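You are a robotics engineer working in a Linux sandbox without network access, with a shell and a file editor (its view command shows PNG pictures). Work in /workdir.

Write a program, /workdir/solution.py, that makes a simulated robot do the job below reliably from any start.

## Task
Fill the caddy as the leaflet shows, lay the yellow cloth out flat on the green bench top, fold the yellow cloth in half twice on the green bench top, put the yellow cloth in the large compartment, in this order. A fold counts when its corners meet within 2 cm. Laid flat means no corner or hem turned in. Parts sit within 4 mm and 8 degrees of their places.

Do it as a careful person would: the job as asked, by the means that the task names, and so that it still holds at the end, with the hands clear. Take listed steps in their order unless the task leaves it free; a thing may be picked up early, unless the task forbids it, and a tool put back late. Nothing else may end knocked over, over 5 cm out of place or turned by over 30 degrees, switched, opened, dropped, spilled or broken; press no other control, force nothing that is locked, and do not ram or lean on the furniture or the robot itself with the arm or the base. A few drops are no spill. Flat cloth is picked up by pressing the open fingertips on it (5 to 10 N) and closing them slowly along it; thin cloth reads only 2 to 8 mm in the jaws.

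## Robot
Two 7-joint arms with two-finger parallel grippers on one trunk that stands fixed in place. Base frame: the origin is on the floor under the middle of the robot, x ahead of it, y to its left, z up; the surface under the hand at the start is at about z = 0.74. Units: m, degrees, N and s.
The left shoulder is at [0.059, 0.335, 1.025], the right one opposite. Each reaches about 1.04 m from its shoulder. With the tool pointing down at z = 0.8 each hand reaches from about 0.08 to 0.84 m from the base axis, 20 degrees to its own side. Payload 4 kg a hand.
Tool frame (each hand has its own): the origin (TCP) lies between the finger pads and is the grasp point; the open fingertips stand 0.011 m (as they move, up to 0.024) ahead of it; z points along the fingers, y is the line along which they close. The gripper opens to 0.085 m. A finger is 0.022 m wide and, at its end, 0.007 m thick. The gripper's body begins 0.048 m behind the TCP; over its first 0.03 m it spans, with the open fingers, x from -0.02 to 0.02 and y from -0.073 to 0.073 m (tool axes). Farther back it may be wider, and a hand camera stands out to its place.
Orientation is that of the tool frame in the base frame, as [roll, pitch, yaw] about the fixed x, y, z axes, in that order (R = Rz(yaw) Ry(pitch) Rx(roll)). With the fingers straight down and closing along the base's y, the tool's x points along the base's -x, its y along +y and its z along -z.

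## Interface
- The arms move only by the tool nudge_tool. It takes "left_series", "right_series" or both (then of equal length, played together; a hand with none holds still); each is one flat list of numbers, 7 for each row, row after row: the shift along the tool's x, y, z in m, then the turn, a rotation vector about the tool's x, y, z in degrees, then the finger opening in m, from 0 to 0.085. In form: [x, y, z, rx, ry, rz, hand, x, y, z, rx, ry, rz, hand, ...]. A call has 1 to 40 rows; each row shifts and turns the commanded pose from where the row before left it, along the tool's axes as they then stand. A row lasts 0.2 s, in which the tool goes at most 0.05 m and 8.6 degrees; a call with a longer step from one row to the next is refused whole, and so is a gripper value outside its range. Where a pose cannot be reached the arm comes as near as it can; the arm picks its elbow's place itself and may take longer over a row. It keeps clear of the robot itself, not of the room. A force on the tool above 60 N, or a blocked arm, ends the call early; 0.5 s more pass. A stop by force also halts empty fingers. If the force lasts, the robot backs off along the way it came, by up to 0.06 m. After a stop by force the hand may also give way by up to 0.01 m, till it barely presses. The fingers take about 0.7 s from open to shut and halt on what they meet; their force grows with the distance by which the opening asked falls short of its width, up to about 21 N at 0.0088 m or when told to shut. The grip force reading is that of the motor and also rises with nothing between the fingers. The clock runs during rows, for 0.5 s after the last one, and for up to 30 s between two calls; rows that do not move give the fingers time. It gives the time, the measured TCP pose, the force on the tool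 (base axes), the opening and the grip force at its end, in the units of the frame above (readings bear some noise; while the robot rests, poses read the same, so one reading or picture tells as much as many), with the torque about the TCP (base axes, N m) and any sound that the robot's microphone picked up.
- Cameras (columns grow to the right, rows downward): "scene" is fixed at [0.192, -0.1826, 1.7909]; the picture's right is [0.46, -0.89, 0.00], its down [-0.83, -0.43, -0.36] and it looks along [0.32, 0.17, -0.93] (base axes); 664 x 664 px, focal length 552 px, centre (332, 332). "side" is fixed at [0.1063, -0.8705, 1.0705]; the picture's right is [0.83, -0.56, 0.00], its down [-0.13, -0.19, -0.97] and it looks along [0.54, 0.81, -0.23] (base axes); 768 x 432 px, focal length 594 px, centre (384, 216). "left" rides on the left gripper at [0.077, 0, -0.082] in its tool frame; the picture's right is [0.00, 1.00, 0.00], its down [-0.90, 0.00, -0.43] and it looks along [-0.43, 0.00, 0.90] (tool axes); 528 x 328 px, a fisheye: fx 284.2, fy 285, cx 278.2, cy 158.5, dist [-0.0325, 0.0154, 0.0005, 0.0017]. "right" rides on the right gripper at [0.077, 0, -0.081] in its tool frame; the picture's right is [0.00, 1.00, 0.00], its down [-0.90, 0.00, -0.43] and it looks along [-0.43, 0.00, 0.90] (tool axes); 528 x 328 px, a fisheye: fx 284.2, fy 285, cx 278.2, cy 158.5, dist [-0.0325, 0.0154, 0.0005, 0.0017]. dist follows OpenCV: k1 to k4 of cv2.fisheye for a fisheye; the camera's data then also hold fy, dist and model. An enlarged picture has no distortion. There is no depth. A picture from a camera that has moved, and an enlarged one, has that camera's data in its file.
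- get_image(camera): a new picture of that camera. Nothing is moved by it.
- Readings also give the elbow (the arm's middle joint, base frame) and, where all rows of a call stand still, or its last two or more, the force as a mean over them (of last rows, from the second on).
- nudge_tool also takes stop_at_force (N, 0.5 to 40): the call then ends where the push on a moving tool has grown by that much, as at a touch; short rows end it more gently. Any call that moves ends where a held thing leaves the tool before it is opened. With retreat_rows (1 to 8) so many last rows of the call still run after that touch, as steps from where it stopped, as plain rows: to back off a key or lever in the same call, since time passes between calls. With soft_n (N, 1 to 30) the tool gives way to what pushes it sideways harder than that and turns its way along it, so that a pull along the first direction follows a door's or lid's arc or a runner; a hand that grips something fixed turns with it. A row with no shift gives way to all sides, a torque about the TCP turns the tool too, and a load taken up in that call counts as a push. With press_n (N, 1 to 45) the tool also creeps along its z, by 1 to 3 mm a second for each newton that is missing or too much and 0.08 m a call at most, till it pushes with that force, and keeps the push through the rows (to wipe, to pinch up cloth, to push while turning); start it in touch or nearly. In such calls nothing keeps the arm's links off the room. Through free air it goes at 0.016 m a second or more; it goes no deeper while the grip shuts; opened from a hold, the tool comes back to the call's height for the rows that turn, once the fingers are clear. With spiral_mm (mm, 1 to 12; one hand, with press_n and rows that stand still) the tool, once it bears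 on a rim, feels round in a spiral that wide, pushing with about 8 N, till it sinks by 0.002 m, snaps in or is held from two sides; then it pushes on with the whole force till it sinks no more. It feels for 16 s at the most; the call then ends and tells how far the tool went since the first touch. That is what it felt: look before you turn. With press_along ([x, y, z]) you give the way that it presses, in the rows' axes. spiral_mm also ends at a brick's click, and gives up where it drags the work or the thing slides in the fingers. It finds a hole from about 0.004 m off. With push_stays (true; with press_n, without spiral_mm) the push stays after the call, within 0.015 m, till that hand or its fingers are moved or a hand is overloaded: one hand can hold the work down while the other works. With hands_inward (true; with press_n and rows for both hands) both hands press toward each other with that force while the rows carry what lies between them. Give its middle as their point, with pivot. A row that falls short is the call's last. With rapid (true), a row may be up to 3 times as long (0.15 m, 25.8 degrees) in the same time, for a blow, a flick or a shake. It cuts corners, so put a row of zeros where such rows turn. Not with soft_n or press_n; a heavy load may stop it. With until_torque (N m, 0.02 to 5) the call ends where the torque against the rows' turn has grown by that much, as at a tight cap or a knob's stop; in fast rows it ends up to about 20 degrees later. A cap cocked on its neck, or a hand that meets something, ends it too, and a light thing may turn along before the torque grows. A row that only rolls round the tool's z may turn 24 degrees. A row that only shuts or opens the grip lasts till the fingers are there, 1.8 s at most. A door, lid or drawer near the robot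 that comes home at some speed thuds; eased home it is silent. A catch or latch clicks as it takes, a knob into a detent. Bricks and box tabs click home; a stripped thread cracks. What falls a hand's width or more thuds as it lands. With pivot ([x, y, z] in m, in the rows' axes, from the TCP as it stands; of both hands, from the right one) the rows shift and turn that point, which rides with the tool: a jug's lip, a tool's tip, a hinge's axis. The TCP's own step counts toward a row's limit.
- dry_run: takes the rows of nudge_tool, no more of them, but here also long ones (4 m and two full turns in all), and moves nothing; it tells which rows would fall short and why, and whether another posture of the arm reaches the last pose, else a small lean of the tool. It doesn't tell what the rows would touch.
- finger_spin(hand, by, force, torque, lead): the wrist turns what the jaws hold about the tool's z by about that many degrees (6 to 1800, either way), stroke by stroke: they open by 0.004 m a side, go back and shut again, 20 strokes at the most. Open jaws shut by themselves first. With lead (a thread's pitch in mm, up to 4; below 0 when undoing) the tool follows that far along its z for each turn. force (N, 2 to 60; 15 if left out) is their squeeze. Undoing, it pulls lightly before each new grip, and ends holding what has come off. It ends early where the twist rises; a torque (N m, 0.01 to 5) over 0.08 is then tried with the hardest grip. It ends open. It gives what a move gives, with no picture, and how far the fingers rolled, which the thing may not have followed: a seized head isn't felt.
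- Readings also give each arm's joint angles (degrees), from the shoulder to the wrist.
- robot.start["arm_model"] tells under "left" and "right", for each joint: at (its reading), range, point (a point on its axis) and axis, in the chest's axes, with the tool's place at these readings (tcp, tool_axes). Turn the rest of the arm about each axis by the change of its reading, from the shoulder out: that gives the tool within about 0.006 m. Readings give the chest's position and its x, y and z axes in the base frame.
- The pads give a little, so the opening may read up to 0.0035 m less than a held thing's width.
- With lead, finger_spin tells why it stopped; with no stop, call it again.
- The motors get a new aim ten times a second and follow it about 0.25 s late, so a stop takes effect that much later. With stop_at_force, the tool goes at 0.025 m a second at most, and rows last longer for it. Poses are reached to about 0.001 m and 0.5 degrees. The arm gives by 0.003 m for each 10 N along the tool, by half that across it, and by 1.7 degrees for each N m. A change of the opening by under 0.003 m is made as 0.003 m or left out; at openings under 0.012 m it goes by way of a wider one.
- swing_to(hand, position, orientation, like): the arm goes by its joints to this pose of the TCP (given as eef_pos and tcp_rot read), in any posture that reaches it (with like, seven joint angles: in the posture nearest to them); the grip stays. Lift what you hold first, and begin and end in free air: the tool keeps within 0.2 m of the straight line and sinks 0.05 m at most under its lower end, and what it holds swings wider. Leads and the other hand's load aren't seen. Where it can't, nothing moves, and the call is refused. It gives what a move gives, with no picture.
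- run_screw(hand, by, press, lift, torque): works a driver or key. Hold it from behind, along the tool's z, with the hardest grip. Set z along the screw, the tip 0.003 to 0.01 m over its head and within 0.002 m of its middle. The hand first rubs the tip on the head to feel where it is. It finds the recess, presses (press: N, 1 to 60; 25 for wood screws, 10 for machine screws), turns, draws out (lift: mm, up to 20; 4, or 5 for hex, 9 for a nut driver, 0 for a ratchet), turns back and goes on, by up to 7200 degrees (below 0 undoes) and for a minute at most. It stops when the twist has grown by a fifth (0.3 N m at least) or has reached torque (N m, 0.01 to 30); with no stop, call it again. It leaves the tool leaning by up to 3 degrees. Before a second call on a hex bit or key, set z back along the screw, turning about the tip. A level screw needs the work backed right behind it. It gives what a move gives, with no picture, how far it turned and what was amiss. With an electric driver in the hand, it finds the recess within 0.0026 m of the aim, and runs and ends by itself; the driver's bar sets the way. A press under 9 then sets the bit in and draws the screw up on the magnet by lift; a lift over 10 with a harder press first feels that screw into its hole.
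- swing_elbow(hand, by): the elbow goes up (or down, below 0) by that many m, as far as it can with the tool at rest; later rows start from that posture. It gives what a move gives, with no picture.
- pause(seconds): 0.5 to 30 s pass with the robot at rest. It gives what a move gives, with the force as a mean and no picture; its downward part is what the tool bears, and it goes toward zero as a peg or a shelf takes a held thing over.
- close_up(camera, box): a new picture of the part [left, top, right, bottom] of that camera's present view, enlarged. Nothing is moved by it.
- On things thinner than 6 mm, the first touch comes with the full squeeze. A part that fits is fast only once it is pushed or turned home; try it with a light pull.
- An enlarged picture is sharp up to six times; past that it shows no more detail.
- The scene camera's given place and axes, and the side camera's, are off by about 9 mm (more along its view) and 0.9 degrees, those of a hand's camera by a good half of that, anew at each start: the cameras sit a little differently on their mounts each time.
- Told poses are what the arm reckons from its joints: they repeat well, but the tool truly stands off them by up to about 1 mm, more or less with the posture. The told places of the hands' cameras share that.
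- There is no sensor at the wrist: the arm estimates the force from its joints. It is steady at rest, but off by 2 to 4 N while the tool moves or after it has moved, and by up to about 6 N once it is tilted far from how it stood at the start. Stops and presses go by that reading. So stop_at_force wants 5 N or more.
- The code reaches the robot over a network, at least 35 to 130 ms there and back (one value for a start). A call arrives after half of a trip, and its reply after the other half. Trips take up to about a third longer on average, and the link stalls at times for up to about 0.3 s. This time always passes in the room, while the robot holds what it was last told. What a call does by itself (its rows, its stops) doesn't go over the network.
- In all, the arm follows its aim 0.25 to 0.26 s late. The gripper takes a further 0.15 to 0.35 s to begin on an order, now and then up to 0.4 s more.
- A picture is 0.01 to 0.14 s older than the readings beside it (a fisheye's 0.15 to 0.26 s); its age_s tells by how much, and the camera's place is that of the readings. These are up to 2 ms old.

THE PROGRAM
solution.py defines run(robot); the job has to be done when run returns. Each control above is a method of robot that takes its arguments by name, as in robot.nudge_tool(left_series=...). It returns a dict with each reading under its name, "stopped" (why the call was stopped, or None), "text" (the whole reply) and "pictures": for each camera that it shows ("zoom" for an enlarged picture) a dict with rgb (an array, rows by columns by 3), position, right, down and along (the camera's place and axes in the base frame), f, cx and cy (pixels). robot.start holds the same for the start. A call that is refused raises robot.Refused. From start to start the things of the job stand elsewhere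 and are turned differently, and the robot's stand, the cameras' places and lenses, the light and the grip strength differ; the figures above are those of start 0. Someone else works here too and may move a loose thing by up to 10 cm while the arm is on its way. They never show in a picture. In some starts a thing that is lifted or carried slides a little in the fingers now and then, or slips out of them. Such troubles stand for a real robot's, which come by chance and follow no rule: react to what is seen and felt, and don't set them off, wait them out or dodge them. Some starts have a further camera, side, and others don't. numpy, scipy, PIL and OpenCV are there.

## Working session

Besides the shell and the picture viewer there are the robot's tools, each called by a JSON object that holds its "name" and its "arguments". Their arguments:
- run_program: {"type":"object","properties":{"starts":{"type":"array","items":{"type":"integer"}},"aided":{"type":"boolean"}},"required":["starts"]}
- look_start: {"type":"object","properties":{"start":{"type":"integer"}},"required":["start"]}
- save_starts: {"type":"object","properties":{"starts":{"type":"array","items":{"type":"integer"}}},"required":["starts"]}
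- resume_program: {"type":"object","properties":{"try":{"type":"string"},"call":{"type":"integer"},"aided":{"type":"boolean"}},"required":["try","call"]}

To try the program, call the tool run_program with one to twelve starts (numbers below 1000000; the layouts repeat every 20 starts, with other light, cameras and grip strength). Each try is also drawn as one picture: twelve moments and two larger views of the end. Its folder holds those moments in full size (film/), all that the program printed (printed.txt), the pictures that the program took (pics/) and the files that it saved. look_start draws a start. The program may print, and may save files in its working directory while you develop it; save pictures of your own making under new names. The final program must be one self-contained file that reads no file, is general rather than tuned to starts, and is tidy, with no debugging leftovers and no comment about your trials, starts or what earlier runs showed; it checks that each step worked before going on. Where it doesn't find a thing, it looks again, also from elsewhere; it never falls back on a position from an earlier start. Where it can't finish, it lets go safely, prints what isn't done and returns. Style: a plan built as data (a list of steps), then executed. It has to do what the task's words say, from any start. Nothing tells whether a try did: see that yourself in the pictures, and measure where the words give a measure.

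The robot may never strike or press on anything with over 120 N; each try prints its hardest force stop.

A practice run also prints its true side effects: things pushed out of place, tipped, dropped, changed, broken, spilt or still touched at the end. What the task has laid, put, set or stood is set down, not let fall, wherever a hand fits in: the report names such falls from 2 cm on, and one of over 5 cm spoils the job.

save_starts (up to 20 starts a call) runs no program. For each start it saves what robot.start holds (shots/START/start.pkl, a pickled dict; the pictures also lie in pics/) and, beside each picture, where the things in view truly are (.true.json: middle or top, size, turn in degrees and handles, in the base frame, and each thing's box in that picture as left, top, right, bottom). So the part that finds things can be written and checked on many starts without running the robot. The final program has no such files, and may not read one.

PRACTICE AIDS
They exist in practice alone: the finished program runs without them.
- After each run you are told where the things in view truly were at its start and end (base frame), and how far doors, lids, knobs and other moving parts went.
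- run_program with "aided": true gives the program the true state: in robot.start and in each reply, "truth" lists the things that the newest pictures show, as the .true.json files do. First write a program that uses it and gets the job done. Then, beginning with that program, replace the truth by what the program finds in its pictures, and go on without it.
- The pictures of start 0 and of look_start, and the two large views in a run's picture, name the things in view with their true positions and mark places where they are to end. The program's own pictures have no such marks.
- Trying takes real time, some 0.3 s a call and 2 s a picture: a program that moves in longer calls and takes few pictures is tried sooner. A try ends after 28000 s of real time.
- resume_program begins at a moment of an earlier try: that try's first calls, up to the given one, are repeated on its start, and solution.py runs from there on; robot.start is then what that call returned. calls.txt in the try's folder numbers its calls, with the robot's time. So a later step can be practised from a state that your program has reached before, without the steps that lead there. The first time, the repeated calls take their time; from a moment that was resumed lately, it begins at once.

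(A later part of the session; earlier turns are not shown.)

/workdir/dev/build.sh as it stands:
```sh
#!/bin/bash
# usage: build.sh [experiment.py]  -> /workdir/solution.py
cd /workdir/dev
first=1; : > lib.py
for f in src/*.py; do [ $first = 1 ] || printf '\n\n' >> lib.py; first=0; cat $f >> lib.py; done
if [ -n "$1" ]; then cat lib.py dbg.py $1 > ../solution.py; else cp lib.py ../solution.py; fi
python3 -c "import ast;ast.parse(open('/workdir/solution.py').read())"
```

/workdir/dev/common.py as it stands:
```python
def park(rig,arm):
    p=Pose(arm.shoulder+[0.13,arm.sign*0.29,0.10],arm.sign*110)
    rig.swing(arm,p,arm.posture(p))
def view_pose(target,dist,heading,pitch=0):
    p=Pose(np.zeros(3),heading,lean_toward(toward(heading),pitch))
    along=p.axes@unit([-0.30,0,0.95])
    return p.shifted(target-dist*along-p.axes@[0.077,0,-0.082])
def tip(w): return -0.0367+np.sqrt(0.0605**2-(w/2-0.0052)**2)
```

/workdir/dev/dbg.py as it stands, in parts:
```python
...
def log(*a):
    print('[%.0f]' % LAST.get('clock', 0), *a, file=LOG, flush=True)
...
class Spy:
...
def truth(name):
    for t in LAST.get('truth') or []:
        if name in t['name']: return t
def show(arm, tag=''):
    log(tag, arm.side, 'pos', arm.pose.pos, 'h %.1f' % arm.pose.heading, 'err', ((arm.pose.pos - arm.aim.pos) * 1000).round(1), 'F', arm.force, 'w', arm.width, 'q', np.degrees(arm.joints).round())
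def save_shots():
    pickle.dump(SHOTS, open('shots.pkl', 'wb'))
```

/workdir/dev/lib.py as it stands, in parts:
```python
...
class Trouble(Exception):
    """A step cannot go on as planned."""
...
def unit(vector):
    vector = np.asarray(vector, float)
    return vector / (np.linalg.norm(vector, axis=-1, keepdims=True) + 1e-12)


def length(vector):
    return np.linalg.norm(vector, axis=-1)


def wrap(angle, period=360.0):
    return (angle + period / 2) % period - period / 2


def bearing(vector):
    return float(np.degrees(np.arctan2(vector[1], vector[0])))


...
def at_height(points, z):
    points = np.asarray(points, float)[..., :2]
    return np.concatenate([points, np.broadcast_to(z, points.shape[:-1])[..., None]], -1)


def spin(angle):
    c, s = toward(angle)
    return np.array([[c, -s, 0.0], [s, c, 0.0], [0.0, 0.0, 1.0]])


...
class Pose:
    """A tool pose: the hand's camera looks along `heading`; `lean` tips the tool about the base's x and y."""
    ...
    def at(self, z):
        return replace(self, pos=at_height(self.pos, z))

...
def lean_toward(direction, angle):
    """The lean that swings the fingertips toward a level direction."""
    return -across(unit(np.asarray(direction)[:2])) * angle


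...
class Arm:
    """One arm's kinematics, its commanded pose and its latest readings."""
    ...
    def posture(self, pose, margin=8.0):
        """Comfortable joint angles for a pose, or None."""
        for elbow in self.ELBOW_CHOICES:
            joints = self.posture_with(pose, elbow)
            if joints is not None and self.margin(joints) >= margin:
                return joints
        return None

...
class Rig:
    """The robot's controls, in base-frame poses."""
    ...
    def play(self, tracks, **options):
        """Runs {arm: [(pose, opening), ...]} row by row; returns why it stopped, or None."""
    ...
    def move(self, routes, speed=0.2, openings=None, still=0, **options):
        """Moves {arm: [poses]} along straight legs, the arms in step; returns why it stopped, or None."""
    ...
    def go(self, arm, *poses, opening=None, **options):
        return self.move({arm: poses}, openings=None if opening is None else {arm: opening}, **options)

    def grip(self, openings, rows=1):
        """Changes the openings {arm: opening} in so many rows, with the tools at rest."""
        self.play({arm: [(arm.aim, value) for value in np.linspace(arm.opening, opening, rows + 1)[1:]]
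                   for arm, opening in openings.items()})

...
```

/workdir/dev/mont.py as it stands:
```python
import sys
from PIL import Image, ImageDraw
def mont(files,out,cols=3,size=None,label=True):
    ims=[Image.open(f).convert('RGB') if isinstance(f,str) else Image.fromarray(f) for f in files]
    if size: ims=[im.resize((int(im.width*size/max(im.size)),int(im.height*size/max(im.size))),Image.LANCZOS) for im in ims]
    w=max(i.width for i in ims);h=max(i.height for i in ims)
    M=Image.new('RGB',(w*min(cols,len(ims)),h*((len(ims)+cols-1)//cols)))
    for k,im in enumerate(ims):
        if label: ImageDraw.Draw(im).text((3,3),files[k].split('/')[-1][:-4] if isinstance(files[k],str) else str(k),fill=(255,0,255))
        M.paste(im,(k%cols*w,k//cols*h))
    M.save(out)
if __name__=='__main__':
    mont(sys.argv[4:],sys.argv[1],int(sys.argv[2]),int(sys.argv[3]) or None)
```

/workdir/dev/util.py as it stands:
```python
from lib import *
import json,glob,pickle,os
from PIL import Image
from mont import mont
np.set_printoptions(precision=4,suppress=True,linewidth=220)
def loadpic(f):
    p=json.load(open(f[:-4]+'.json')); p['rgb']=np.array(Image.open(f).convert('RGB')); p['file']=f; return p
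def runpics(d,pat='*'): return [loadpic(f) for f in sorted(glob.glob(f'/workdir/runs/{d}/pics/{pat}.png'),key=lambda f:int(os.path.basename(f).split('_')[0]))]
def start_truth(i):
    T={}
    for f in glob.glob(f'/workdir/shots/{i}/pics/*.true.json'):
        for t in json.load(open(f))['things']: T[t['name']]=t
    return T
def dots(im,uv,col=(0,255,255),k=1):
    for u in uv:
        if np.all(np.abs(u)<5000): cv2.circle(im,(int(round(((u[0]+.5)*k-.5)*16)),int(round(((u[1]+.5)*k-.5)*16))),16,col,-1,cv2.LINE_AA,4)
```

View /workdir/my/a.png

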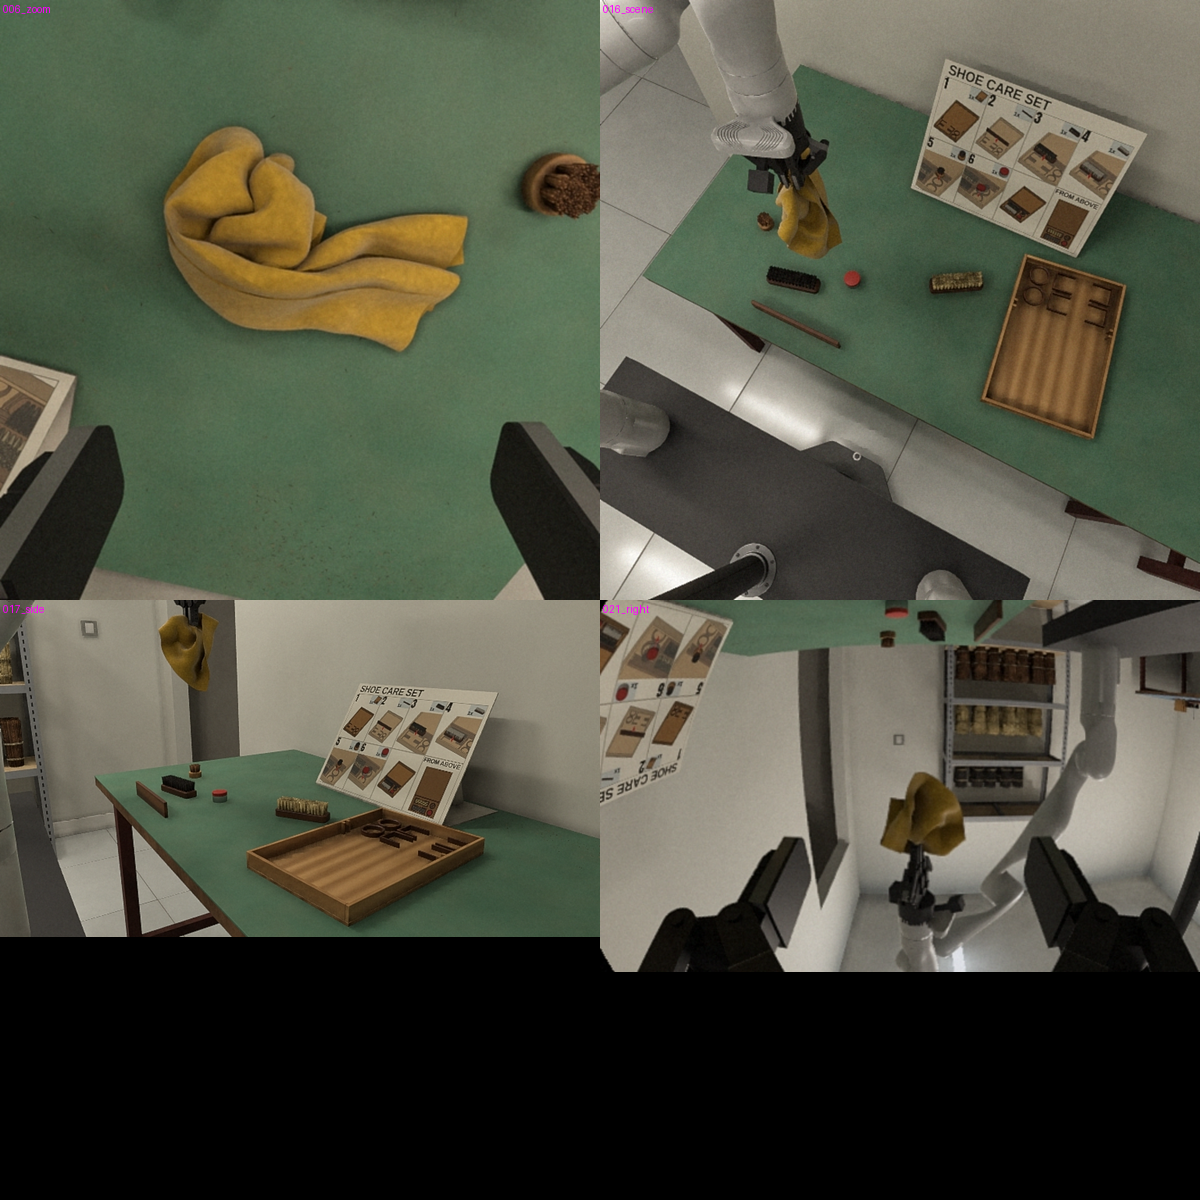

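```bash
cd /workdir; cat >> dev/common.py <<'EOF'
def reachable_pose(arm,pos,headings,zs,leans=(0,8,16,24,-10,-20)):
    out=pos[:2]-arm.shoulder[:2]
    for lean in leans:
        c=[Pose(at_height(pos,zs[0]),h,lean_toward(out,lean)) for h in headings]
        c=[q for q in c if all(arm.posture(q.at(z),10) is not None for z in zs)]
        if c: return min(c,key=lambda q:abs(wrap(q.heading-arm.sign*110)))
def clear(rig):
    T={t['name']:t for t in rig.robot.start['truth']}; L=rig.left
    g=np.array(T['green bench top']['top'])
    for n,w in (('divider',0.008),('cream shoe brush',0.035),('black shoe brush',0.035),('round dauber',0.036),('red wax tin',0.036)):
        t=T.get(n)
        if t is None: continue
        p=np.array(t['centre']); hs=[t['yaw'],t['yaw']+180] if n[0]!='r' else [90,150,30]
        q=reachable_pose(L,p,hs,(0.772,0.88))
        if q is None: log('skip',n); continue
        try:
            rig.go(L,q.at(0.88),q,opening=w+0.03,speed=0.24); rig.grip({L:0.0})
            rig.go(L,q.at(0.88),Pose(np.array([0.47,g[1]+0.76,0.88]),q.heading),speed=0.24); rig.grip({L:0.06})
        except Trouble as e: log(e)
def cloth(robot,tag,cam='scene'):
    robot.get_image(camera=cam); t=truth('cloth')
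    if t is None: log(tag,'not seen'); return None
    c=np.array(t['own_corners']); log(tag,t['own_corners'],'open',t['lies_open'],'top',t['top_z'],'sides',(length(c-np.roll(c,1,0))*1000).round())
    return c
def pinch(rig,poses,opening=0.035,force=7,rows=6):
    rig.move({a:[p.at(0.80),p.at(0.74+tip(opening)+0.004)] for a,p in poses.items()},openings={a:opening for a in poses},speed=0.15)
    rig.play({a:[(a.aim,opening)]*5+[(a.aim,w) for w in np.linspace(opening,0,rows+1)[1:]]+[(a.aim,0.0)]*2 for a in poses},press_n=force)
    for a in poses: show(a,'pinched')
EOF
cat dev/common.py > dev/e5.py; cat >> dev/e5.py <<'EOF'
def run(robot):
  robot=Spy(robot); rig=Rig(robot); L,R=rig.left,rig.right
  try:
    for arm in rig.arms.values(): park(rig,arm)
    clear(rig)
    C=cloth(robot,'start'); c=np.array(truth('cloth')['centre'])
    k=1; d=unit((c-C[k])[:2]); p=C[k][:2]+d*0.012
    q=reachable_pose(L,at_height(p,0),[bearing(d),bearing(d)+180],(0.76,0.9))
    rig.go(L,q.at(0.88))
    pinch(rig,{L:q})
    rig.go(L,q.at(0.9),Pose(np.array([0.5,0.15,1.17]),q.heading),speed=0.15,still=5); show(L,'up')
    cloth(robot,'hang'); cloth(robot,'hang','side')
  finally: save_shots()
EOF
dev/build.sh e5.py
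```

```text
(no output)
```

{"name": "run_program", "arguments": {"starts": [0], "aided": true}}

```text
start 0: the program ran to its end; ended at 73 s after 29 calls; force stops 0; side effects: caddy brush black on the floor; caddy dauber on the floor; caddy tin on the floor; polish cloth is still touched; picture: runs/009_start0/film.png
truly, at the start (base frame, m): wooden caddy middle [0.602, -0.34, 0.755], turned 97.0 degrees; divider middle [0.385, 0.171, 0.758], turned -89.0 degrees; cream shoe brush middle [0.63, -0.097, 0.759], turned 122.0 degrees; black shoe brush middle [0.472, 0.231, 0.759], turned -76.0 degrees; round dauber middle [0.569, 0.365, 0.758], turned 64.0 degrees; red wax tin middle [0.533, 0.113, 0.752], turned -120.0 degrees; yellow cloth middle [0.663, 0.229, 0.763], its own corners [[0.652, 0.242, 0.741], [0.665, 0.139, 0.741], [0.658, 0.328, 0.757], [0.635, 0.34, 0.741]], 21% lying open; green bench top top [0.68, -0.1, 0.74], turned -90.0 degrees; large compartment top [0.544, -0.348, 0.746], turned 97.0 degrees
truly, at the end (base frame, m): wooden caddy middle [0.602, -0.34, 0.755], turned 97.0 degrees; divider middle [0.414, 0.332, 0.758], turned -89.0 degrees; cream shoe brush middle [0.631, -0.097, 0.759], turned 121.0 degrees; black shoe brush middle [0.469, 0.66, 0.019], turned -62.0 degrees; round dauber middle [0.271, 0.933, 0.017], turned 158.0 degrees; red wax tin middle [0.287, 0.566, 0.012], turned -48.0 degrees; yellow cloth middle [0.492, 0.192, 1.106], its own corners [[0.442, 0.169, 1.038], [0.525, 0.158, 1.112], [0.48, 0.259, 1.054], [0.47, 0.197, 0.997]], 11% lying open; green bench top top [0.68, -0.1, 0.74], turned -90.0 degrees; large compartment top [0.544, -0.348, 0.746], turned 97.0 degrees
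```

```bash
cd /workdir; d=$(ls -d runs/* | tail -1); cat $d/log.txt | cut -c1-330; tail -5 $d/calls.txt | cut -c1-150; python3 dev/mont.py my/a.png 2 600 $(ls $d/pics/*.png | tail -2)
```

```text
[16]   ! 5 nudge_tool stopped in row 11 (left hand): the held thing left the tool; the commanded pose is now the measured one {'heard': 'thud'}
[25]   ! 9 nudge_tool stopped in row 5 (left hand): the held thing left the tool; the commanded pose is now the measured one {}
[37]   ! 14 nudge_tool None {'heard': 'thud, thud'}
[46]   ! 18 nudge_tool None {'heard': 'thud, thud'}
[51]   ! 19 nudge_tool None {'heard': 'thud'}
[57]   ! 22 nudge_tool None {'heard': 'thud, thud'}
[57] start [[0.652, 0.242, 0.741], [0.665, 0.139, 0.741], [0.658, 0.328, 0.757], [0.635, 0.34, 0.741]] open 0.21 top 0.804 sides [ 99. 104. 190.  30.]
[67] pinched left pos [0.6666 0.1507 0.7684] h 91.5 err [0. 0. 0.] F [-0.36  0.68  7.07] w 0.0056 q [  1.  65. -38.  61.  38.  65.  51.]
[72] up left pos [0.5003 0.1491 1.1662] h 91.0 err [ 0.3 -0.9 -3.8] F [ 1.02  0.82 -0.84] w 0.0053 q [  1.  30. -46.  53.  22. 105.  52.]
[72] hang [[0.442, 0.169, 1.038], [0.525, 0.158, 1.112], [0.48, 0.259, 1.054], [0.47, 0.197, 0.997]] open 0.11 top 1.175 sides [ 57. 112. 125.  85.]
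[72] hang [[0.442, 0.169, 1.038], [0.525, 0.158, 1.112], [0.48, 0.259, 1.054], [0.47, 0.197, 0.997]] open 0.11 top 1.175 sides [ 57. 112. 125.  85.]
25 63.1 s nudge_tool
26 67.1 s nudge_tool
27 72.4 s nudge_tool
28 72.5 s get_image
29 72.5 s get_image
```

View /workdir/my/a.png

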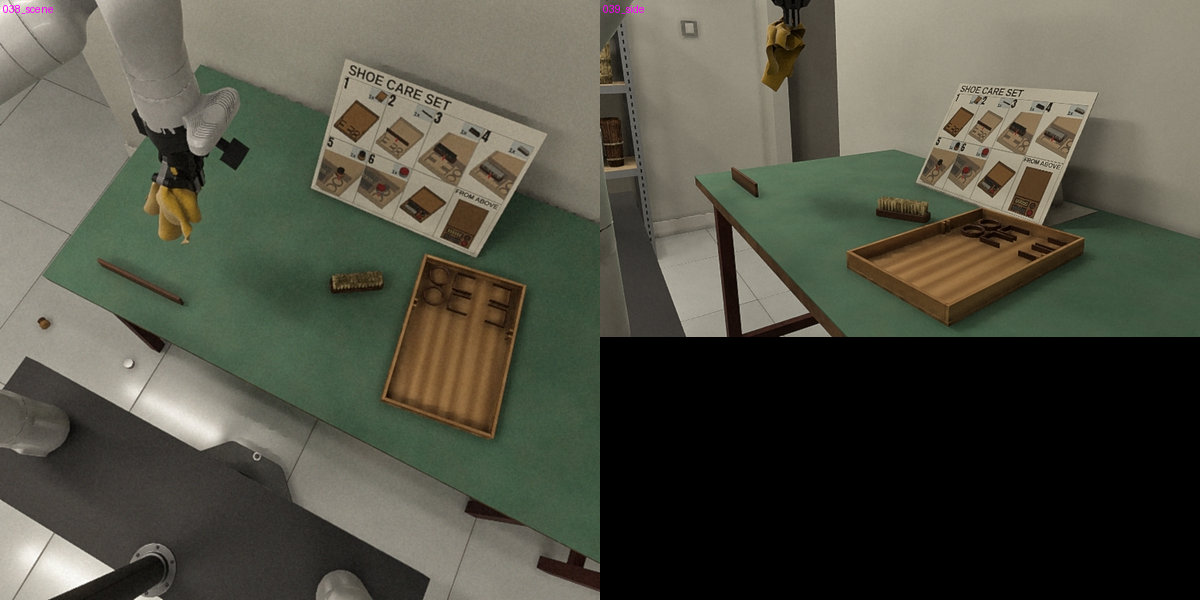

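```bash
cd /workdir; cat dev/common.py > dev/e6.py; cat >> dev/e6.py <<'EOF'
def run(robot):
  print(sorted(robot.start.keys()))
  robot=Spy(robot); rig=Rig(robot); L,R=rig.left,rig.right
  L.opening=0
  try:
    h=L.aim.heading
    rig.go(L,Pose(np.array([0.55,0.40,0.95]),h),Pose(np.array([0.55,0.12,0.77]),h),speed=0.15,still=2); rig.grip({L:0.05}); rig.go(L,Pose(np.array([0.45,0.25,1.0]),h))
    C=cloth(robot,'laid')
    k=3; c=np.array(truth('cloth')['centre']); d=unit((c-C[k])[:2]); p=C[k][:2]+d*0.012
    rig.go(L,view_pose(c,0.3,20),still=3); robot.close_up(camera='left',box=[130,0,426,296])
    q=reachable_pose(L,at_height(p,0),[bearing(d),bearing(d)+180],(0.76,0.9))
    rig.go(L,q.at(0.88))
    pinch(rig,{L:q})
    rig.go(L,q.at(0.9),Pose(np.array([0.5,0.15,1.17]),q.heading),speed=0.15,still=5); show(L,'up')
    cloth(robot,'hang'); cloth(robot,'hang','side')
  finally: save_shots()
EOF
dev/build.sh e6.py
cat > dev/last.sh <<'EOF'
#!/bin/bash
# last.sh [npics] [cols] [size]: log of the newest run and a montage of its last pictures
cd /workdir; d=$(ls -d runs/* | tail -1); cut -c1-260 $d/log.txt | tail -${LINES_MAX:-40}; tail -1 $d/calls.txt | cut -c1-100
[ -n "$1" ] && python3 dev/mont.py my/a.png ${2:-3} ${3:-450} $(ls $d/pics/*.png | sort -t/ -k4 -n | tail -$1)
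EOF
chmod +x dev/last.sh
```

```text
(no output)
```

{"name": "resume_program", "arguments": {"try": "009_start0", "call": 29, "aided": true}}

```text
start 0: the program ran to its end; ended at 101 s after 12 calls; force stops 0; side effects: caddy brush black on the floor; caddy dauber on the floor; caddy tin on the floor; polish cloth is still touched; picture: runs/010_start0/film.png
truly, at the start (base frame, m): wooden caddy middle [0.602, -0.34, 0.755], turned 97.0 degrees; divider middle [0.385, 0.171, 0.758], turned -89.0 degrees; cream shoe brush middle [0.63, -0.097, 0.759], turned 122.0 degrees; black shoe brush middle [0.472, 0.231, 0.759], turned -76.0 degrees; round dauber middle [0.569, 0.365, 0.758], turned 64.0 degrees; red wax tin middle [0.533, 0.113, 0.752], turned -120.0 degrees; yellow cloth middle [0.663, 0.229, 0.763], its own corners [[0.652, 0.242, 0.741], [0.665, 0.139, 0.741], [0.658, 0.328, 0.757], [0.635, 0.34, 0.741]], 21% lying open; green bench top top [0.68, -0.1, 0.74], turned -90.0 degrees; large compartment top [0.544, -0.348, 0.746], turned 97.0 degrees
truly, at the end (base frame, m): wooden caddy middle [0.602, -0.34, 0.755], turned 97.0 degrees; divider middle [0.414, 0.332, 0.758], turned -89.0 degrees; cream shoe brush middle [0.631, -0.097, 0.759], turned 121.0 degrees; black shoe brush middle [0.469, 0.66, 0.019], turned -62.0 degrees; round dauber middle [0.271, 0.933, 0.017], turned 158.0 degrees; red wax tin middle [0.287, 0.566, 0.012], turned -48.0 degrees; yellow cloth middle [0.507, 0.125, 1.013], its own corners [[0.468, 0.184, 0.871], [0.543, 0.095, 0.869], [0.473, 0.192, 1.057], [0.45, 0.179, 1.086]], 14% lying open; green bench top top [0.68, -0.1, 0.74], turned -90.0 degrees; large compartment top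 [0.544, -0.348, 0.746], turned 97.0 degrees
['arm_model', 'chest axes', 'chest position', 'clock', 'left_contact_force', 'left_eef_pos', 'left_elbow', 'left_finger_force', 'left_grip_width', 'left_joint angles', 'left_tcp_rot', 'left_wrist_torque', 'pictures', 'right_contact_force', 'right_eef_pos', 'right_elbow', 'right_finger_force', 'right_grip_width', 'right_joint angles', 'right_tcp_rot', 'right_wrist_torque', 'stopped', 'taken', 'text', 'truth']
```

```bash
cd /workdir; dev/last.sh 3 3 500
```

```text
[83] laid [[0.49, 0.256, 0.756], [0.552, 0.133, 0.741], [0.554, 0.289, 0.759], [0.536, 0.315, 0.744]] open 0.24 top 0.789 sides [ 76. 139. 157.  35.]
[96] pinched left pos [0.5386 0.3012 0.7694] h 94.8 err [0. 0. 0.] F [0.44 1.06 7.13] w 0.0053 q [-17.  49. -33.  99.  37.  43.  51.]
[101] up left pos [0.5029 0.1494 1.1667] h 95.2 err [ 2.9 -0.6 -3.3] F [-0.12  1.94 -0.43] w 0.0024 q [  1.  30. -44.  52.  21. 106.  49.]
[101] hang [[0.47, 0.182, 0.87], [0.541, 0.093, 0.869], [0.474, 0.193, 1.058], [0.451, 0.179, 1.085]] open 0.14 top 1.158 sides [216. 114. 224.  38.]
[101] hang [[0.468, 0.184, 0.871], [0.542, 0.095, 0.869], [0.473, 0.193, 1.057], [0.45, 0.179, 1.086]] open 0.14 top 1.158 sides [216. 116. 223.  40.]
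41 101.2 s get_image
```

View /workdir/my/a.png

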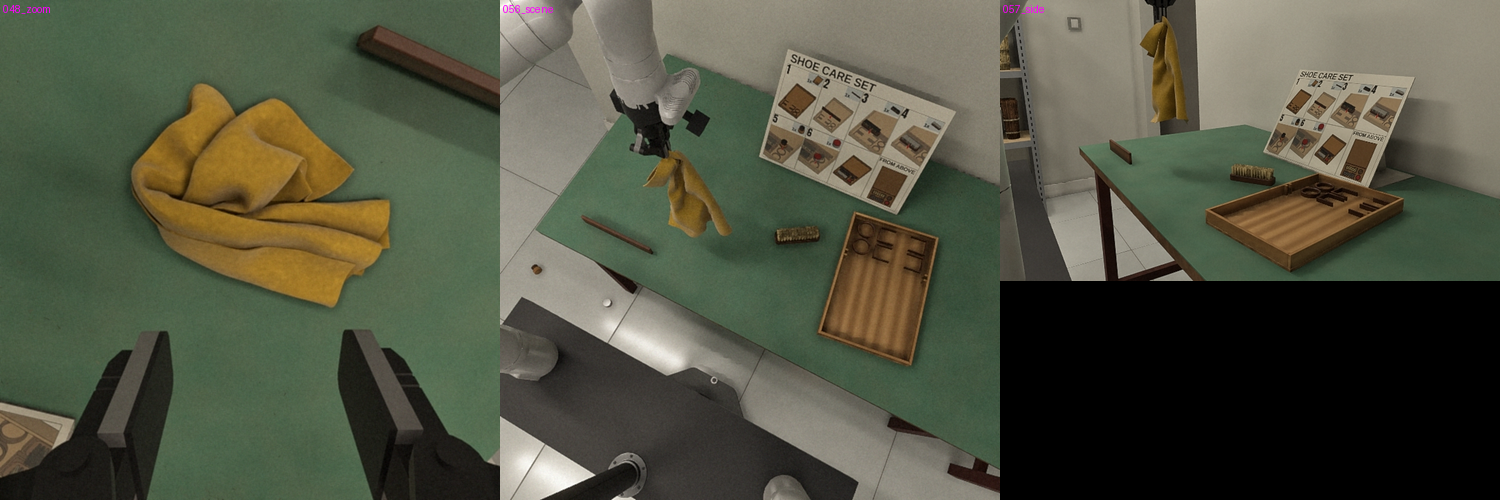

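```bash
cd /workdir; cat >> dev/common.py <<'EOF'
def overhead(rig,arm,c,d=0.36):
    for h in (20,60,100,0,140):
      for pitch in (0,10,20):
        p=view_pose(at_height(c,0.74),d,arm.sign*h,pitch)
        if arm.posture(p) is not None:
            rig.go(arm,p,still=3,opening=0.085); rig.robot.close_up(camera=arm.side,box=[130,0,426,296]); return
def pinch_corner(rig,arm,p,c,inset=0.014,sideways=False,**k):
    d=unit((c-p)[:2]); p=p[:2]+d*inset; h=bearing(d)+(0 if sideways else 90)
    q=reachable_pose(arm,at_height(p,0),[h,h+180],(0.76,0.9))
    rig.go(arm,q.at(0.86)); pinch(rig,{arm:q},**k); return q
EOF
cat dev/common.py > dev/e6.py; cat >> dev/e6.py <<'EOF'
def run(robot):
  robot=Spy(robot); rig=Rig(robot); L,R=rig.left,rig.right
  L.opening=0
  try:
    h=L.aim.heading
    rig.go(L,Pose(np.array([0.62,0.40,1.04]),h),Pose(np.array([0.58,0.07,0.78]),h),speed=0.15,still=2); rig.grip({L:0.05}); rig.go(L,Pose(np.array([0.45,0.25,1.0]),h))
    C=cloth(robot,'laid'); c=np.array(truth('cloth')['centre'])
    overhead(rig,L,c)
    k=int(np.argmax(C[:,1])); q=pinch_corner(rig,L,C[k],c)
    rig.go(L,q.at(0.9),Pose(np.array([0.5,0.15,1.19]),q.heading),speed=0.15,still=5); show(L,'up')
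    cloth(robot,'hang'); cloth(robot,'hang','side')
  finally: save_shots()
EOF
dev/build.sh e6.py
```

```text
(no output)
```

{"name": "resume_program", "arguments": {"try": "010_start0", "call": 41, "aided": true}}

```text
start 0: the program ran to its end; ended at 132 s after 12 calls; force stops 0; side effects: caddy brush black on the floor; caddy dauber on the floor; caddy tin on the floor; polish cloth is still touched; picture: runs/011_start0/film.png
truly, at the start (base frame, m): wooden caddy middle [0.602, -0.34, 0.755], turned 97.0 degrees; divider middle [0.385, 0.171, 0.758], turned -89.0 degrees; cream shoe brush middle [0.63, -0.097, 0.759], turned 122.0 degrees; black shoe brush middle [0.472, 0.231, 0.759], turned -76.0 degrees; round dauber middle [0.569, 0.365, 0.758], turned 64.0 degrees; red wax tin middle [0.533, 0.113, 0.752], turned -120.0 degrees; yellow cloth middle [0.663, 0.229, 0.763], its own corners [[0.652, 0.242, 0.741], [0.665, 0.139, 0.741], [0.658, 0.328, 0.757], [0.635, 0.34, 0.741]], 21% lying open; green bench top top [0.68, -0.1, 0.74], turned -90.0 degrees; large compartment top [0.544, -0.348, 0.746], turned 97.0 degrees
truly, at the end (base frame, m): wooden caddy middle [0.602, -0.34, 0.755], turned 97.0 degrees; divider middle [0.414, 0.332, 0.758], turned -89.0 degrees; cream shoe brush middle [0.631, -0.097, 0.759], turned 121.0 degrees; round dauber middle [0.271, 0.933, 0.017], turned 158.0 degrees; red wax tin middle [0.287, 0.566, 0.012], turned -48.0 degrees; yellow cloth middle [0.481, 0.143, 0.966], its own corners [[0.512, 0.15, 1.17], [0.444, 0.145, 0.916], [0.432, 0.123, 0.777], [0.5, 0.21, 0.886]], 12% lying open; green bench top top [0.68, -0.1, 0.74], turned -90.0 degrees; large compartment top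 [0.544, -0.348, 0.746], turned 97.0 degrees
```

```bash
cd /workdir; dev/last.sh 3 3 500
```

```text
[112] laid [[0.607, 0.319, 0.751], [0.643, 0.225, 0.741], [0.657, 0.148, 0.743], [0.545, 0.131, 0.755]] open 0.36 top 0.781 sides [198. 101.  78. 114.]
[126] pinched left pos [0.6092 0.3035 0.7658] h 178.3 err [0. 0. 0.] F [-1.03  0.39  6.46] w 0.0016 q [ -7.  52. -17.  84.  18.  46. -14.]
[132] up left pos [0.5022 0.1491 1.1854] h 178.9 err [ 2.2 -0.9 -4.6] F [ 0.12  1.38 -0.55] w 0.0016 q [ 12.  27. -22.  48.  10. 107. -28.]
[132] hang [[0.512, 0.15, 1.17], [0.444, 0.146, 0.916], [0.43, 0.126, 0.777], [0.503, 0.208, 0.885]] open 0.12 top 1.176 sides [291. 263. 141. 154.]
[132] hang [[0.512, 0.15, 1.17], [0.444, 0.146, 0.916], [0.432, 0.124, 0.777], [0.501, 0.21, 0.886]] open 0.12 top 1.176 sides [290. 263. 141. 155.]
53 131.8 s get_image
```

View /workdir/my/a.png

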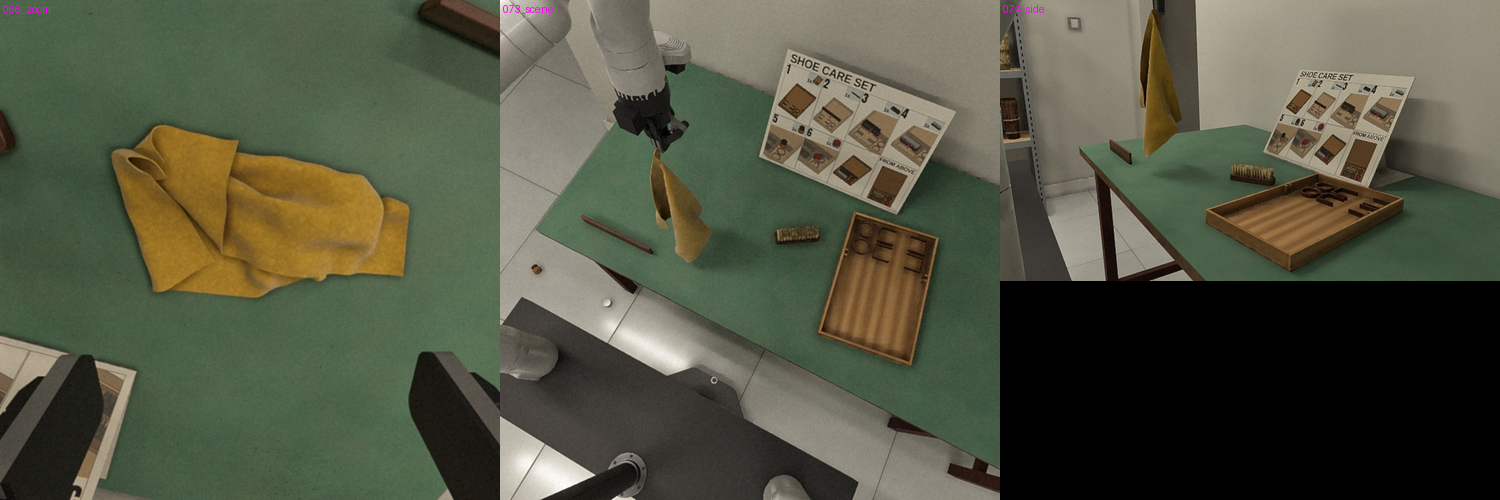

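```bash
cd /workdir; cat dev/common.py > dev/e6.py; cat >> dev/e6.py <<'EOF'
def run(robot):
  robot=Spy(robot); rig=Rig(robot); L,R=rig.left,rig.right
  L.opening=0
  try:
    h=L.aim.heading
    rig.go(L,Pose(np.array([0.52,0.02,1.17]),h),Pose(np.array([0.56,0.12,0.95]),h),Pose(np.array([0.56,0.30,0.80]),h),Pose(np.array([0.56,0.42,0.78]),h),speed=0.15,still=2)
    C=cloth(robot,'laid'); c=np.array(truth('cloth')['centre'])
    overhead(rig,R,c+[0,-0.08,0])
    k=1 if C[1][2]>C[3][2] else 3; n=0.263 if k==1 else 0.29
    q=pinch_corner(rig,R,C[k],(C[0]+C[2])/2*0.5+0.5*c,inset=0.012)
    rig.go(R,q.at(0.85))
    hl,hr=180,-180
    mid=np.array([0.55,0.15,1.08]); y=np.array([0,1,0])*(n-0.02)/2
    rig.move({L:[Pose(mid+y,hl)],R:[Pose(mid-y,R.aim.heading)]},speed=0.15,still=5)
    show(L);show(R)
    cloth(robot,'hang'); cloth(robot,'hang','side')
  finally: save_shots()
EOF
dev/build.sh e6.py
```

```text
(no output)
```

{"name": "resume_program", "arguments": {"try": "011_start0", "call": 53, "aided": true}}

```text
start 0: the program crashed; ended at 132 s after 0 calls; force stops 0; side effects: caddy brush black on the floor; caddy dauber on the floor; caddy tin on the floor; polish cloth is still touched; picture: runs/012_start0/film.png
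truly, at the start (base frame, m): wooden caddy middle [0.602, -0.34, 0.755], turned 97.0 degrees; divider middle [0.385, 0.171, 0.758], turned -89.0 degrees; cream shoe brush middle [0.63, -0.097, 0.759], turned 122.0 degrees; black shoe brush middle [0.472, 0.231, 0.759], turned -76.0 degrees; round dauber middle [0.569, 0.365, 0.758], turned 64.0 degrees; red wax tin middle [0.533, 0.113, 0.752], turned -120.0 degrees; yellow cloth middle [0.663, 0.229, 0.763], its own corners [[0.652, 0.242, 0.741], [0.665, 0.139, 0.741], [0.658, 0.328, 0.757], [0.635, 0.34, 0.741]], 21% lying open; green bench top top [0.68, -0.1, 0.74], turned -90.0 degrees; large compartment top [0.544, -0.348, 0.746], turned 97.0 degrees
truly, at the end (base frame, m): wooden caddy middle [0.602, -0.34, 0.755], turned 97.0 degrees; divider middle [0.414, 0.332, 0.758], turned -89.0 degrees; cream shoe brush middle [0.631, -0.097, 0.759], turned 121.0 degrees; round dauber middle [0.271, 0.933, 0.017], turned 158.0 degrees; red wax tin middle [0.287, 0.566, 0.012], turned -48.0 degrees; yellow cloth middle [0.481, 0.143, 0.966], its own corners [[0.512, 0.15, 1.17], [0.444, 0.146, 0.916], [0.432, 0.123, 0.777], [0.501, 0.21, 0.886]], 12% lying open; green bench top top [0.68, -0.1, 0.74], turned -90.0 degrees; large compartment top [0.544, -0.348, 0.746], turned 97.0 degrees
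Traceback (most recent call last):
  File "solution.py", line 476, in run
    rig.go(L,Pose(np.array([0.52,0.02,1.17]),h),Pose(np.array([0.56,0.12,0.95]),h),Pose(np.array([0.56,0.30,0.80]),h),Pose(np.array([0.56,0.42,0.78]),h),speed=0.15,still=2)
    ~~~~~~^^^^^^^^^^^^^^^^^^^^^^^^^^^^^^^^^^^^^^^^^^^^^^^^^^^^^^^^^^^^^^^^^^^^^^^^^^^^^^^^^^^^^^^^^^^^^^^^^^^^^^^^^^^^^^^^^^^^^^^^^^^^^^^^^^^^^^^^^^^^^^^^^^^^^^^^^^^^^^^^^^
  File "solution.py", line 295, in go
    return self.move({arm: poses}, openings=None if opening is None else {arm: opening}, **options)
           ~~~~~~~~~^^^^^^^^^^^^^^^^^^^^^^^^^^^^^^^^^^^^^^^^^^^^^^^^^^^^^^^^^^^^^^^^^^^^^^^^^^^^^^^
  File "solution.py", line 285, in move
    raise Trouble(f"the {arm.side} arm cannot reach {np.round(goal.pos, 3)}")
<run_path>.Trouble: the left arm cannot reach [0.52 0.02 1.17]
```

```bash
cd /workdir; dev/last.sh 3 3 500
```

```text
53 131.8 s get_image
```

View /workdir/my/a.png

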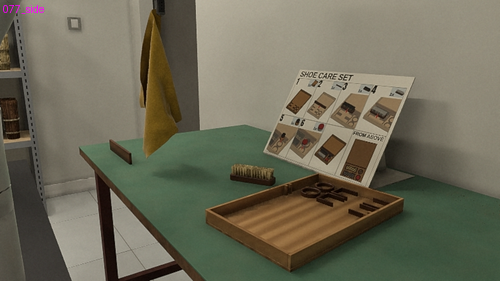

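```bash
cd /workdir; cat >> dev/common.py <<'EOF'
def P(arm,x,y,z,h):
    q=reachable_pose(arm,np.array([x,y,z]),[h],(z,),leans=(0,8,16,24,32,45,-10,-20))
    if q is None: raise Trouble(f'no pose {x,y,z,h}')
    return q
EOF
cat dev/common.py > dev/e6.py; cat >> dev/e6.py <<'EOF'
def run(robot):
  robot=Spy(robot); rig=Rig(robot); L,R=rig.left,rig.right
  L.opening=0
  try:
    h=L.aim.heading
    rig.go(L,P(L,0.52,0.02,1.17,h),P(L,0.56,0.12,0.95,h),P(L,0.56,0.30,0.80,h),P(L,0.56,0.42,0.78,h),speed=0.15,still=2)
    C=cloth(robot,'laid'); c=np.array(truth('cloth')['centre'])
    overhead(rig,R,c+[0,-0.08,0])
    k=1 if C[1][2]>C[3][2] else 3; n=0.263 if k==1 else 0.29
    q=pinch_corner(rig,R,C[k],(C[0]+C[2])/2*0.5+0.5*c,inset=0.012)
    rig.go(R,q.at(0.85))
    hl,hr=180,-180
    y=(n-0.02)/2
    rig.move({L:[P(L,0.55,0.15+y,1.08,hl)],R:[P(R,0.55,0.15-y,1.08,R.aim.heading)]},speed=0.15,still=5)
    show(L);show(R)
    cloth(robot,'hang'); cloth(robot,'hang','side')
  finally: save_shots()
EOF
dev/build.sh e6.py
```

```text
(no output)
```

{"name": "resume_program", "arguments": {"try": "011_start0", "call": 53, "aided": true}}

```text
start 0: the program ran to its end; ended at 167 s after 11 calls; force stops 0; side effects: caddy brush black on the floor; caddy dauber on the floor; caddy tin on the floor; polish cloth is still touched; picture: runs/013_start0/film.png
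truly, at the start (base frame, m): wooden caddy middle [0.602, -0.34, 0.755], turned 97.0 degrees; divider middle [0.385, 0.171, 0.758], turned -89.0 degrees; cream shoe brush middle [0.63, -0.097, 0.759], turned 122.0 degrees; black shoe brush middle [0.472, 0.231, 0.759], turned -76.0 degrees; round dauber middle [0.569, 0.365, 0.758], turned 64.0 degrees; red wax tin middle [0.533, 0.113, 0.752], turned -120.0 degrees; yellow cloth middle [0.663, 0.229, 0.763], its own corners [[0.652, 0.242, 0.741], [0.665, 0.139, 0.741], [0.658, 0.328, 0.757], [0.635, 0.34, 0.741]], 21% lying open; green bench top top [0.68, -0.1, 0.74], turned -90.0 degrees; large compartment top [0.544, -0.348, 0.746], turned 97.0 degrees
truly, at the end (base frame, m): wooden caddy middle [0.602, -0.34, 0.755], turned 97.0 degrees; divider middle [0.414, 0.332, 0.758], turned -89.0 degrees; cream shoe brush middle [0.631, -0.097, 0.759], turned 121.0 degrees; round dauber middle [0.271, 0.933, 0.017], turned 158.0 degrees; red wax tin middle [0.287, 0.566, 0.012], turned -48.0 degrees; yellow cloth middle [0.519, 0.256, 0.864], its own corners [[0.56, 0.271, 1.064], [0.529, 0.312, 0.808], [0.468, 0.168, 0.741], [0.542, 0.322, 0.79]], 15% lying open; green bench top top [0.68, -0.1, 0.74], turned -90.0 degrees; large compartment top [0.544, -0.348, 0.746], turned 97.0 degrees
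```

```bash
cd /workdir; dev/last.sh 4 2 500
```

```text
[139] laid [[0.57, 0.421, 0.765], [0.489, 0.212, 0.75], [0.422, 0.142, 0.741], [0.604, 0.206, 0.741]] open 0.41 top 0.785 sides [219. 225.  97. 193.]
[162] pinched right pos [0.4934 0.2241 0.7683] h 161.8 err [0. 0. 0.] F [-0.75  0.68  6.84] w 0.0084 q [-117.  -79. -114.   33.  -64.   87.  -52.]
[163]   ! 8 nudge_tool stopped in row 4 (right hand): the held thing left the tool; the commanded pose is now the measured one {}
[167]  left pos [0.5498 0.2707 1.0798] h 179.9 err [-0.2 -0.8 -0.2] F [-0.26  2.08  0.11] w 0.0016 q [ -7.  27. -24.  67.  11.  88. -15.]
[167]  right pos [0.5498 0.0286 1.08  ] h 161.7 err [-0.2  0.1  0. ] F [-0.85  1.23  0.64] w 0.0 q [-131.  -54. -107.   30.  -57.  113.  -36.]
[167] hang [[0.56, 0.271, 1.064], [0.525, 0.312, 0.808], [0.468, 0.168, 0.741], [0.542, 0.325, 0.79]] open 0.15 top 1.069 sides [280. 262. 169. 180.]
[167] hang [[0.56, 0.271, 1.064], [0.529, 0.313, 0.808], [0.468, 0.168, 0.741], [0.542, 0.322, 0.79]] open 0.15 top 1.069 sides [279. 261. 171. 178.]
64 167.1 s get_image
```

View /workdir/my/a.png

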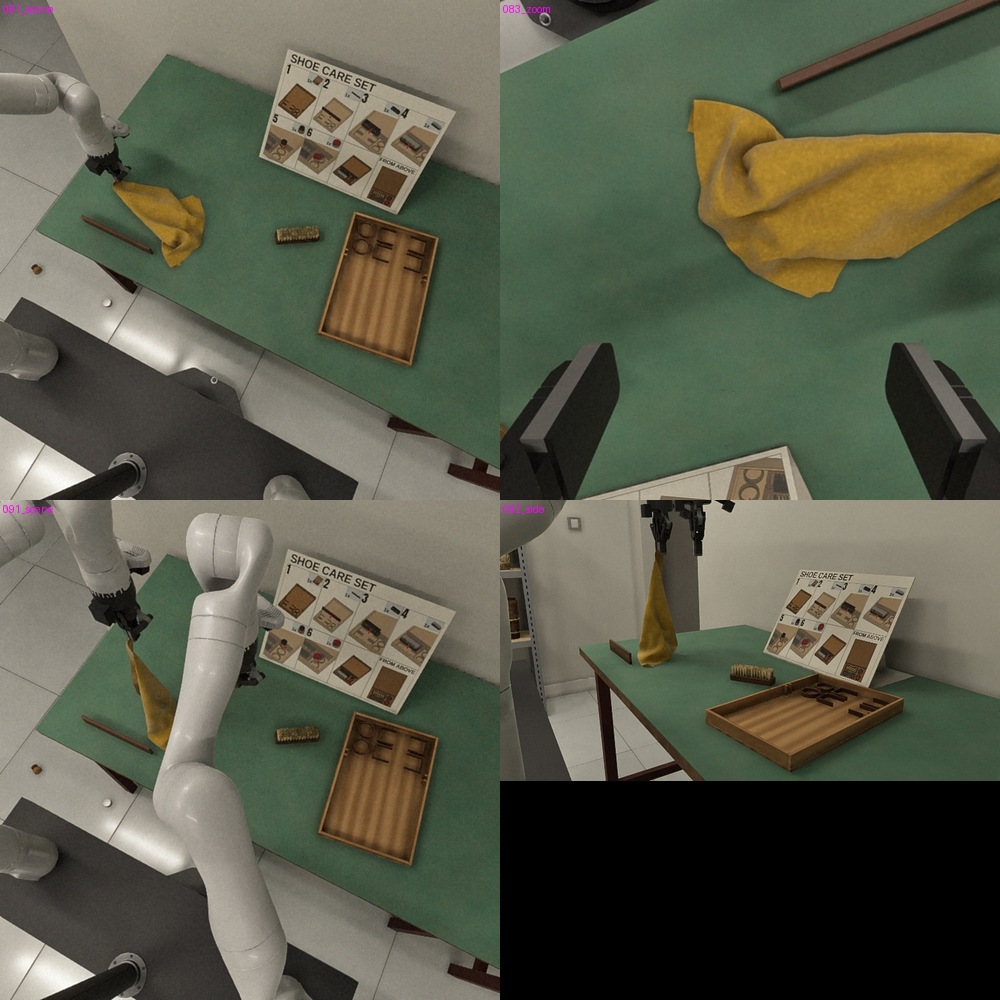

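```bash
cd /workdir; which gcc g++ cc clang tcc; python3 -c "import numba" ; python3 -V; cat > /tmp/r.py <<'EOF'
import sys; sys.path.insert(0,'/workdir/dev')
from util import *
st=pickle.load(open('/workdir/shots/0/start.pkl','rb'))
a=Arm('left',st)
for z in (0.76,0.85,0.95,1.05,1.15):
    o=[]
    for r in (0.2,0.25,0.3,0.35,0.4,0.5):
        q=a.posture(Pose(a.shoulder*[1,1,0]+[r,0,z],90),2); o.append('-' if q is None else str(np.degrees(q[[0,1,2,3,5]]).round().astype(int).tolist()))
    print(z,*o)
for i in range(20):
    T=start_truth(i); g=T['green bench top']['top']; c=T['wooden caddy']; R=spin(c['yaw'])
    K=np.array([[sx*.114,sy*.172,0] for sx in (1,-1) for sy in (1,-1)])@R.T+c['centre']
    print(i,'front %.2f left %.2f'%(g[0]-.34,g[1]+.64),'caddy ymax %.2f at x %.2f'%(K[:,1].max(),K[np.argmax(K[:,1]),0]),'cloth',T['yellow cloth']['centre'][:2],'large',T['large compartment']['top'][:2])
EOF
python3 /tmp/r.py
```

```text
Python 3.13.15
0.76 - [-22, 36, -29, 142, 18] [-22, 38, -30, 133, 22] [-21, 40, -30, 124, 27] [-21, 43, -30, 115, 32] [-18, 51, -30, 94, 44]
0.85 - [-25, 16, -30, 137, 30] [-24, 21, -30, 129, 34] [-23, 26, -30, 120, 39] [-21, 31, -30, 111, 43] [-18, 42, -30, 91, 54]
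0.95 [-35, -8, -30, 132, 55] [-30, 0, -30, 126, 54] [-27, 8, -30, 119, 54] [-25, 15, -30, 111, 56] [-22, 21, -30, 102, 59] [-18, 34, -30, 83, 68]
1.05 [-44, -17, -30, 117, 78] [-36, -8, -30, 112, 75] [-30, 1, -30, 105, 74] [-26, 8, -30, 98, 75] [-23, 15, -30, 90, 77] [-17, 30, -30, 70, 84]
1.15 [-51, -19, -30, 99, 97] [-39, -10, -30, 95, 94] [-32, -1, -30, 89, 93] [-26, 6, -30, 81, 93] [-22, 14, -30, 73, 95] [-14, 30, -30, 51, 102]
0 front 0.34 left 0.54 caddy ymax -0.21 at x 0.76 cloth [0.663, 0.229] large [0.544, -0.348]
1 front 0.29 left 0.64 caddy ymax -0.03 at x 0.49 cloth [0.608, 0.293] large [0.562, -0.168]
2 front 0.19 left 0.64 caddy ymax -0.07 at x 0.32 cloth [0.497, 0.269] large [0.373, -0.219]
3 front 0.29 left 0.64 caddy ymax -0.10 at x 0.47 cloth [0.606, 0.237] large [0.494, -0.354]
4 front 0.29 left 0.64 caddy ymax -0.12 at x 0.40 cloth [0.638, 0.288] large [0.583, -0.297]
5 front 0.19 left 0.49 caddy ymax -0.32 at x 0.42 cloth [0.506, 0.152] large [0.451, -0.571]
6 front 0.34 left 0.54 caddy ymax -0.21 at x 0.54 cloth [0.674, 0.166] large [0.646, -0.334]
7 front 0.34 left 0.69 caddy ymax 0.03 at x 0.72 cloth [0.661, 0.291] large [0.625, -0.097]
8 front 0.19 left 0.64 caddy ymax -0.01 at x 0.46 cloth [0.538, 0.288] large [0.486, -0.172]
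9 front 0.29 left 0.64 caddy ymax -0.03 at x 0.53 cloth [0.638, 0.288] large [0.495, -0.284]
10 front 0.34 left 0.69 caddy ymax -0.21 at x 0.80 cloth [0.633, 0.39] large [0.612, -0.382]
11 front 0.19 left 0.54 caddy ymax -0.35 at x 0.36 cloth [0.55, 0.234] large [0.417, -0.503]
12 front 0.39 left 0.69 caddy ymax -0.08 at x 0.59 cloth [0.738, 0.338] large [0.657, -0.328]
13 front 0.29 left 0.59 caddy ymax -0.08 at x 0.49 cloth [0.638, 0.238] large [0.593, -0.205]
14 front 0.34 left 0.64 caddy ymax -0.09 at x 0.46 cloth [0.746, 0.345] large [0.612, -0.297]
15 front 0.39 left 0.54 caddy ymax -0.32 at x 0.80 cloth [0.699, 0.174] large [0.692, -0.441]
16 front 0.29 left 0.64 caddy ymax -0.05 at x 0.63 cloth [0.638, 0.288] large [0.549, -0.19]
17 front 0.29 left 0.64 caddy ymax -0.10 at x 0.52 cloth [0.638, 0.288] large [0.495, -0.356]
18 front 0.24 left 0.54 caddy ymax -0.22 at x 0.56 cloth [0.607, 0.239] large [0.426, -0.441]
19 front 0.29 left 0.59 caddy ymax -0.18 at x 0.54 cloth [0.652, 0.306] large [0.574, -0.339]which: no gcc in (/usr/local/sbin:/usr/local/bin:/usr/sbin:/usr/bin:/sbin:/bin)
which: no g++ in (/usr/local/sbin:/usr/local/bin:/usr/sbin:/usr/bin:/sbin:/bin)
which: no cc in (/usr/local/sbin:/usr/local/bin:/usr/sbin:/usr/bin:/sbin:/bin)
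which: no clang in (/usr/local/sbin:/usr/local/bin:/usr/sbin:/usr/bin:/sbin:/bin)
which: no tcc in (/usr/local/sbin:/usr/local/bin:/usr/sbin:/usr/bin:/sbin:/bin)
Traceback (most recent call last):
  File "<string>", line 1, in <module>
    import numba
ModuleNotFoundError: No module named 'numba'
```

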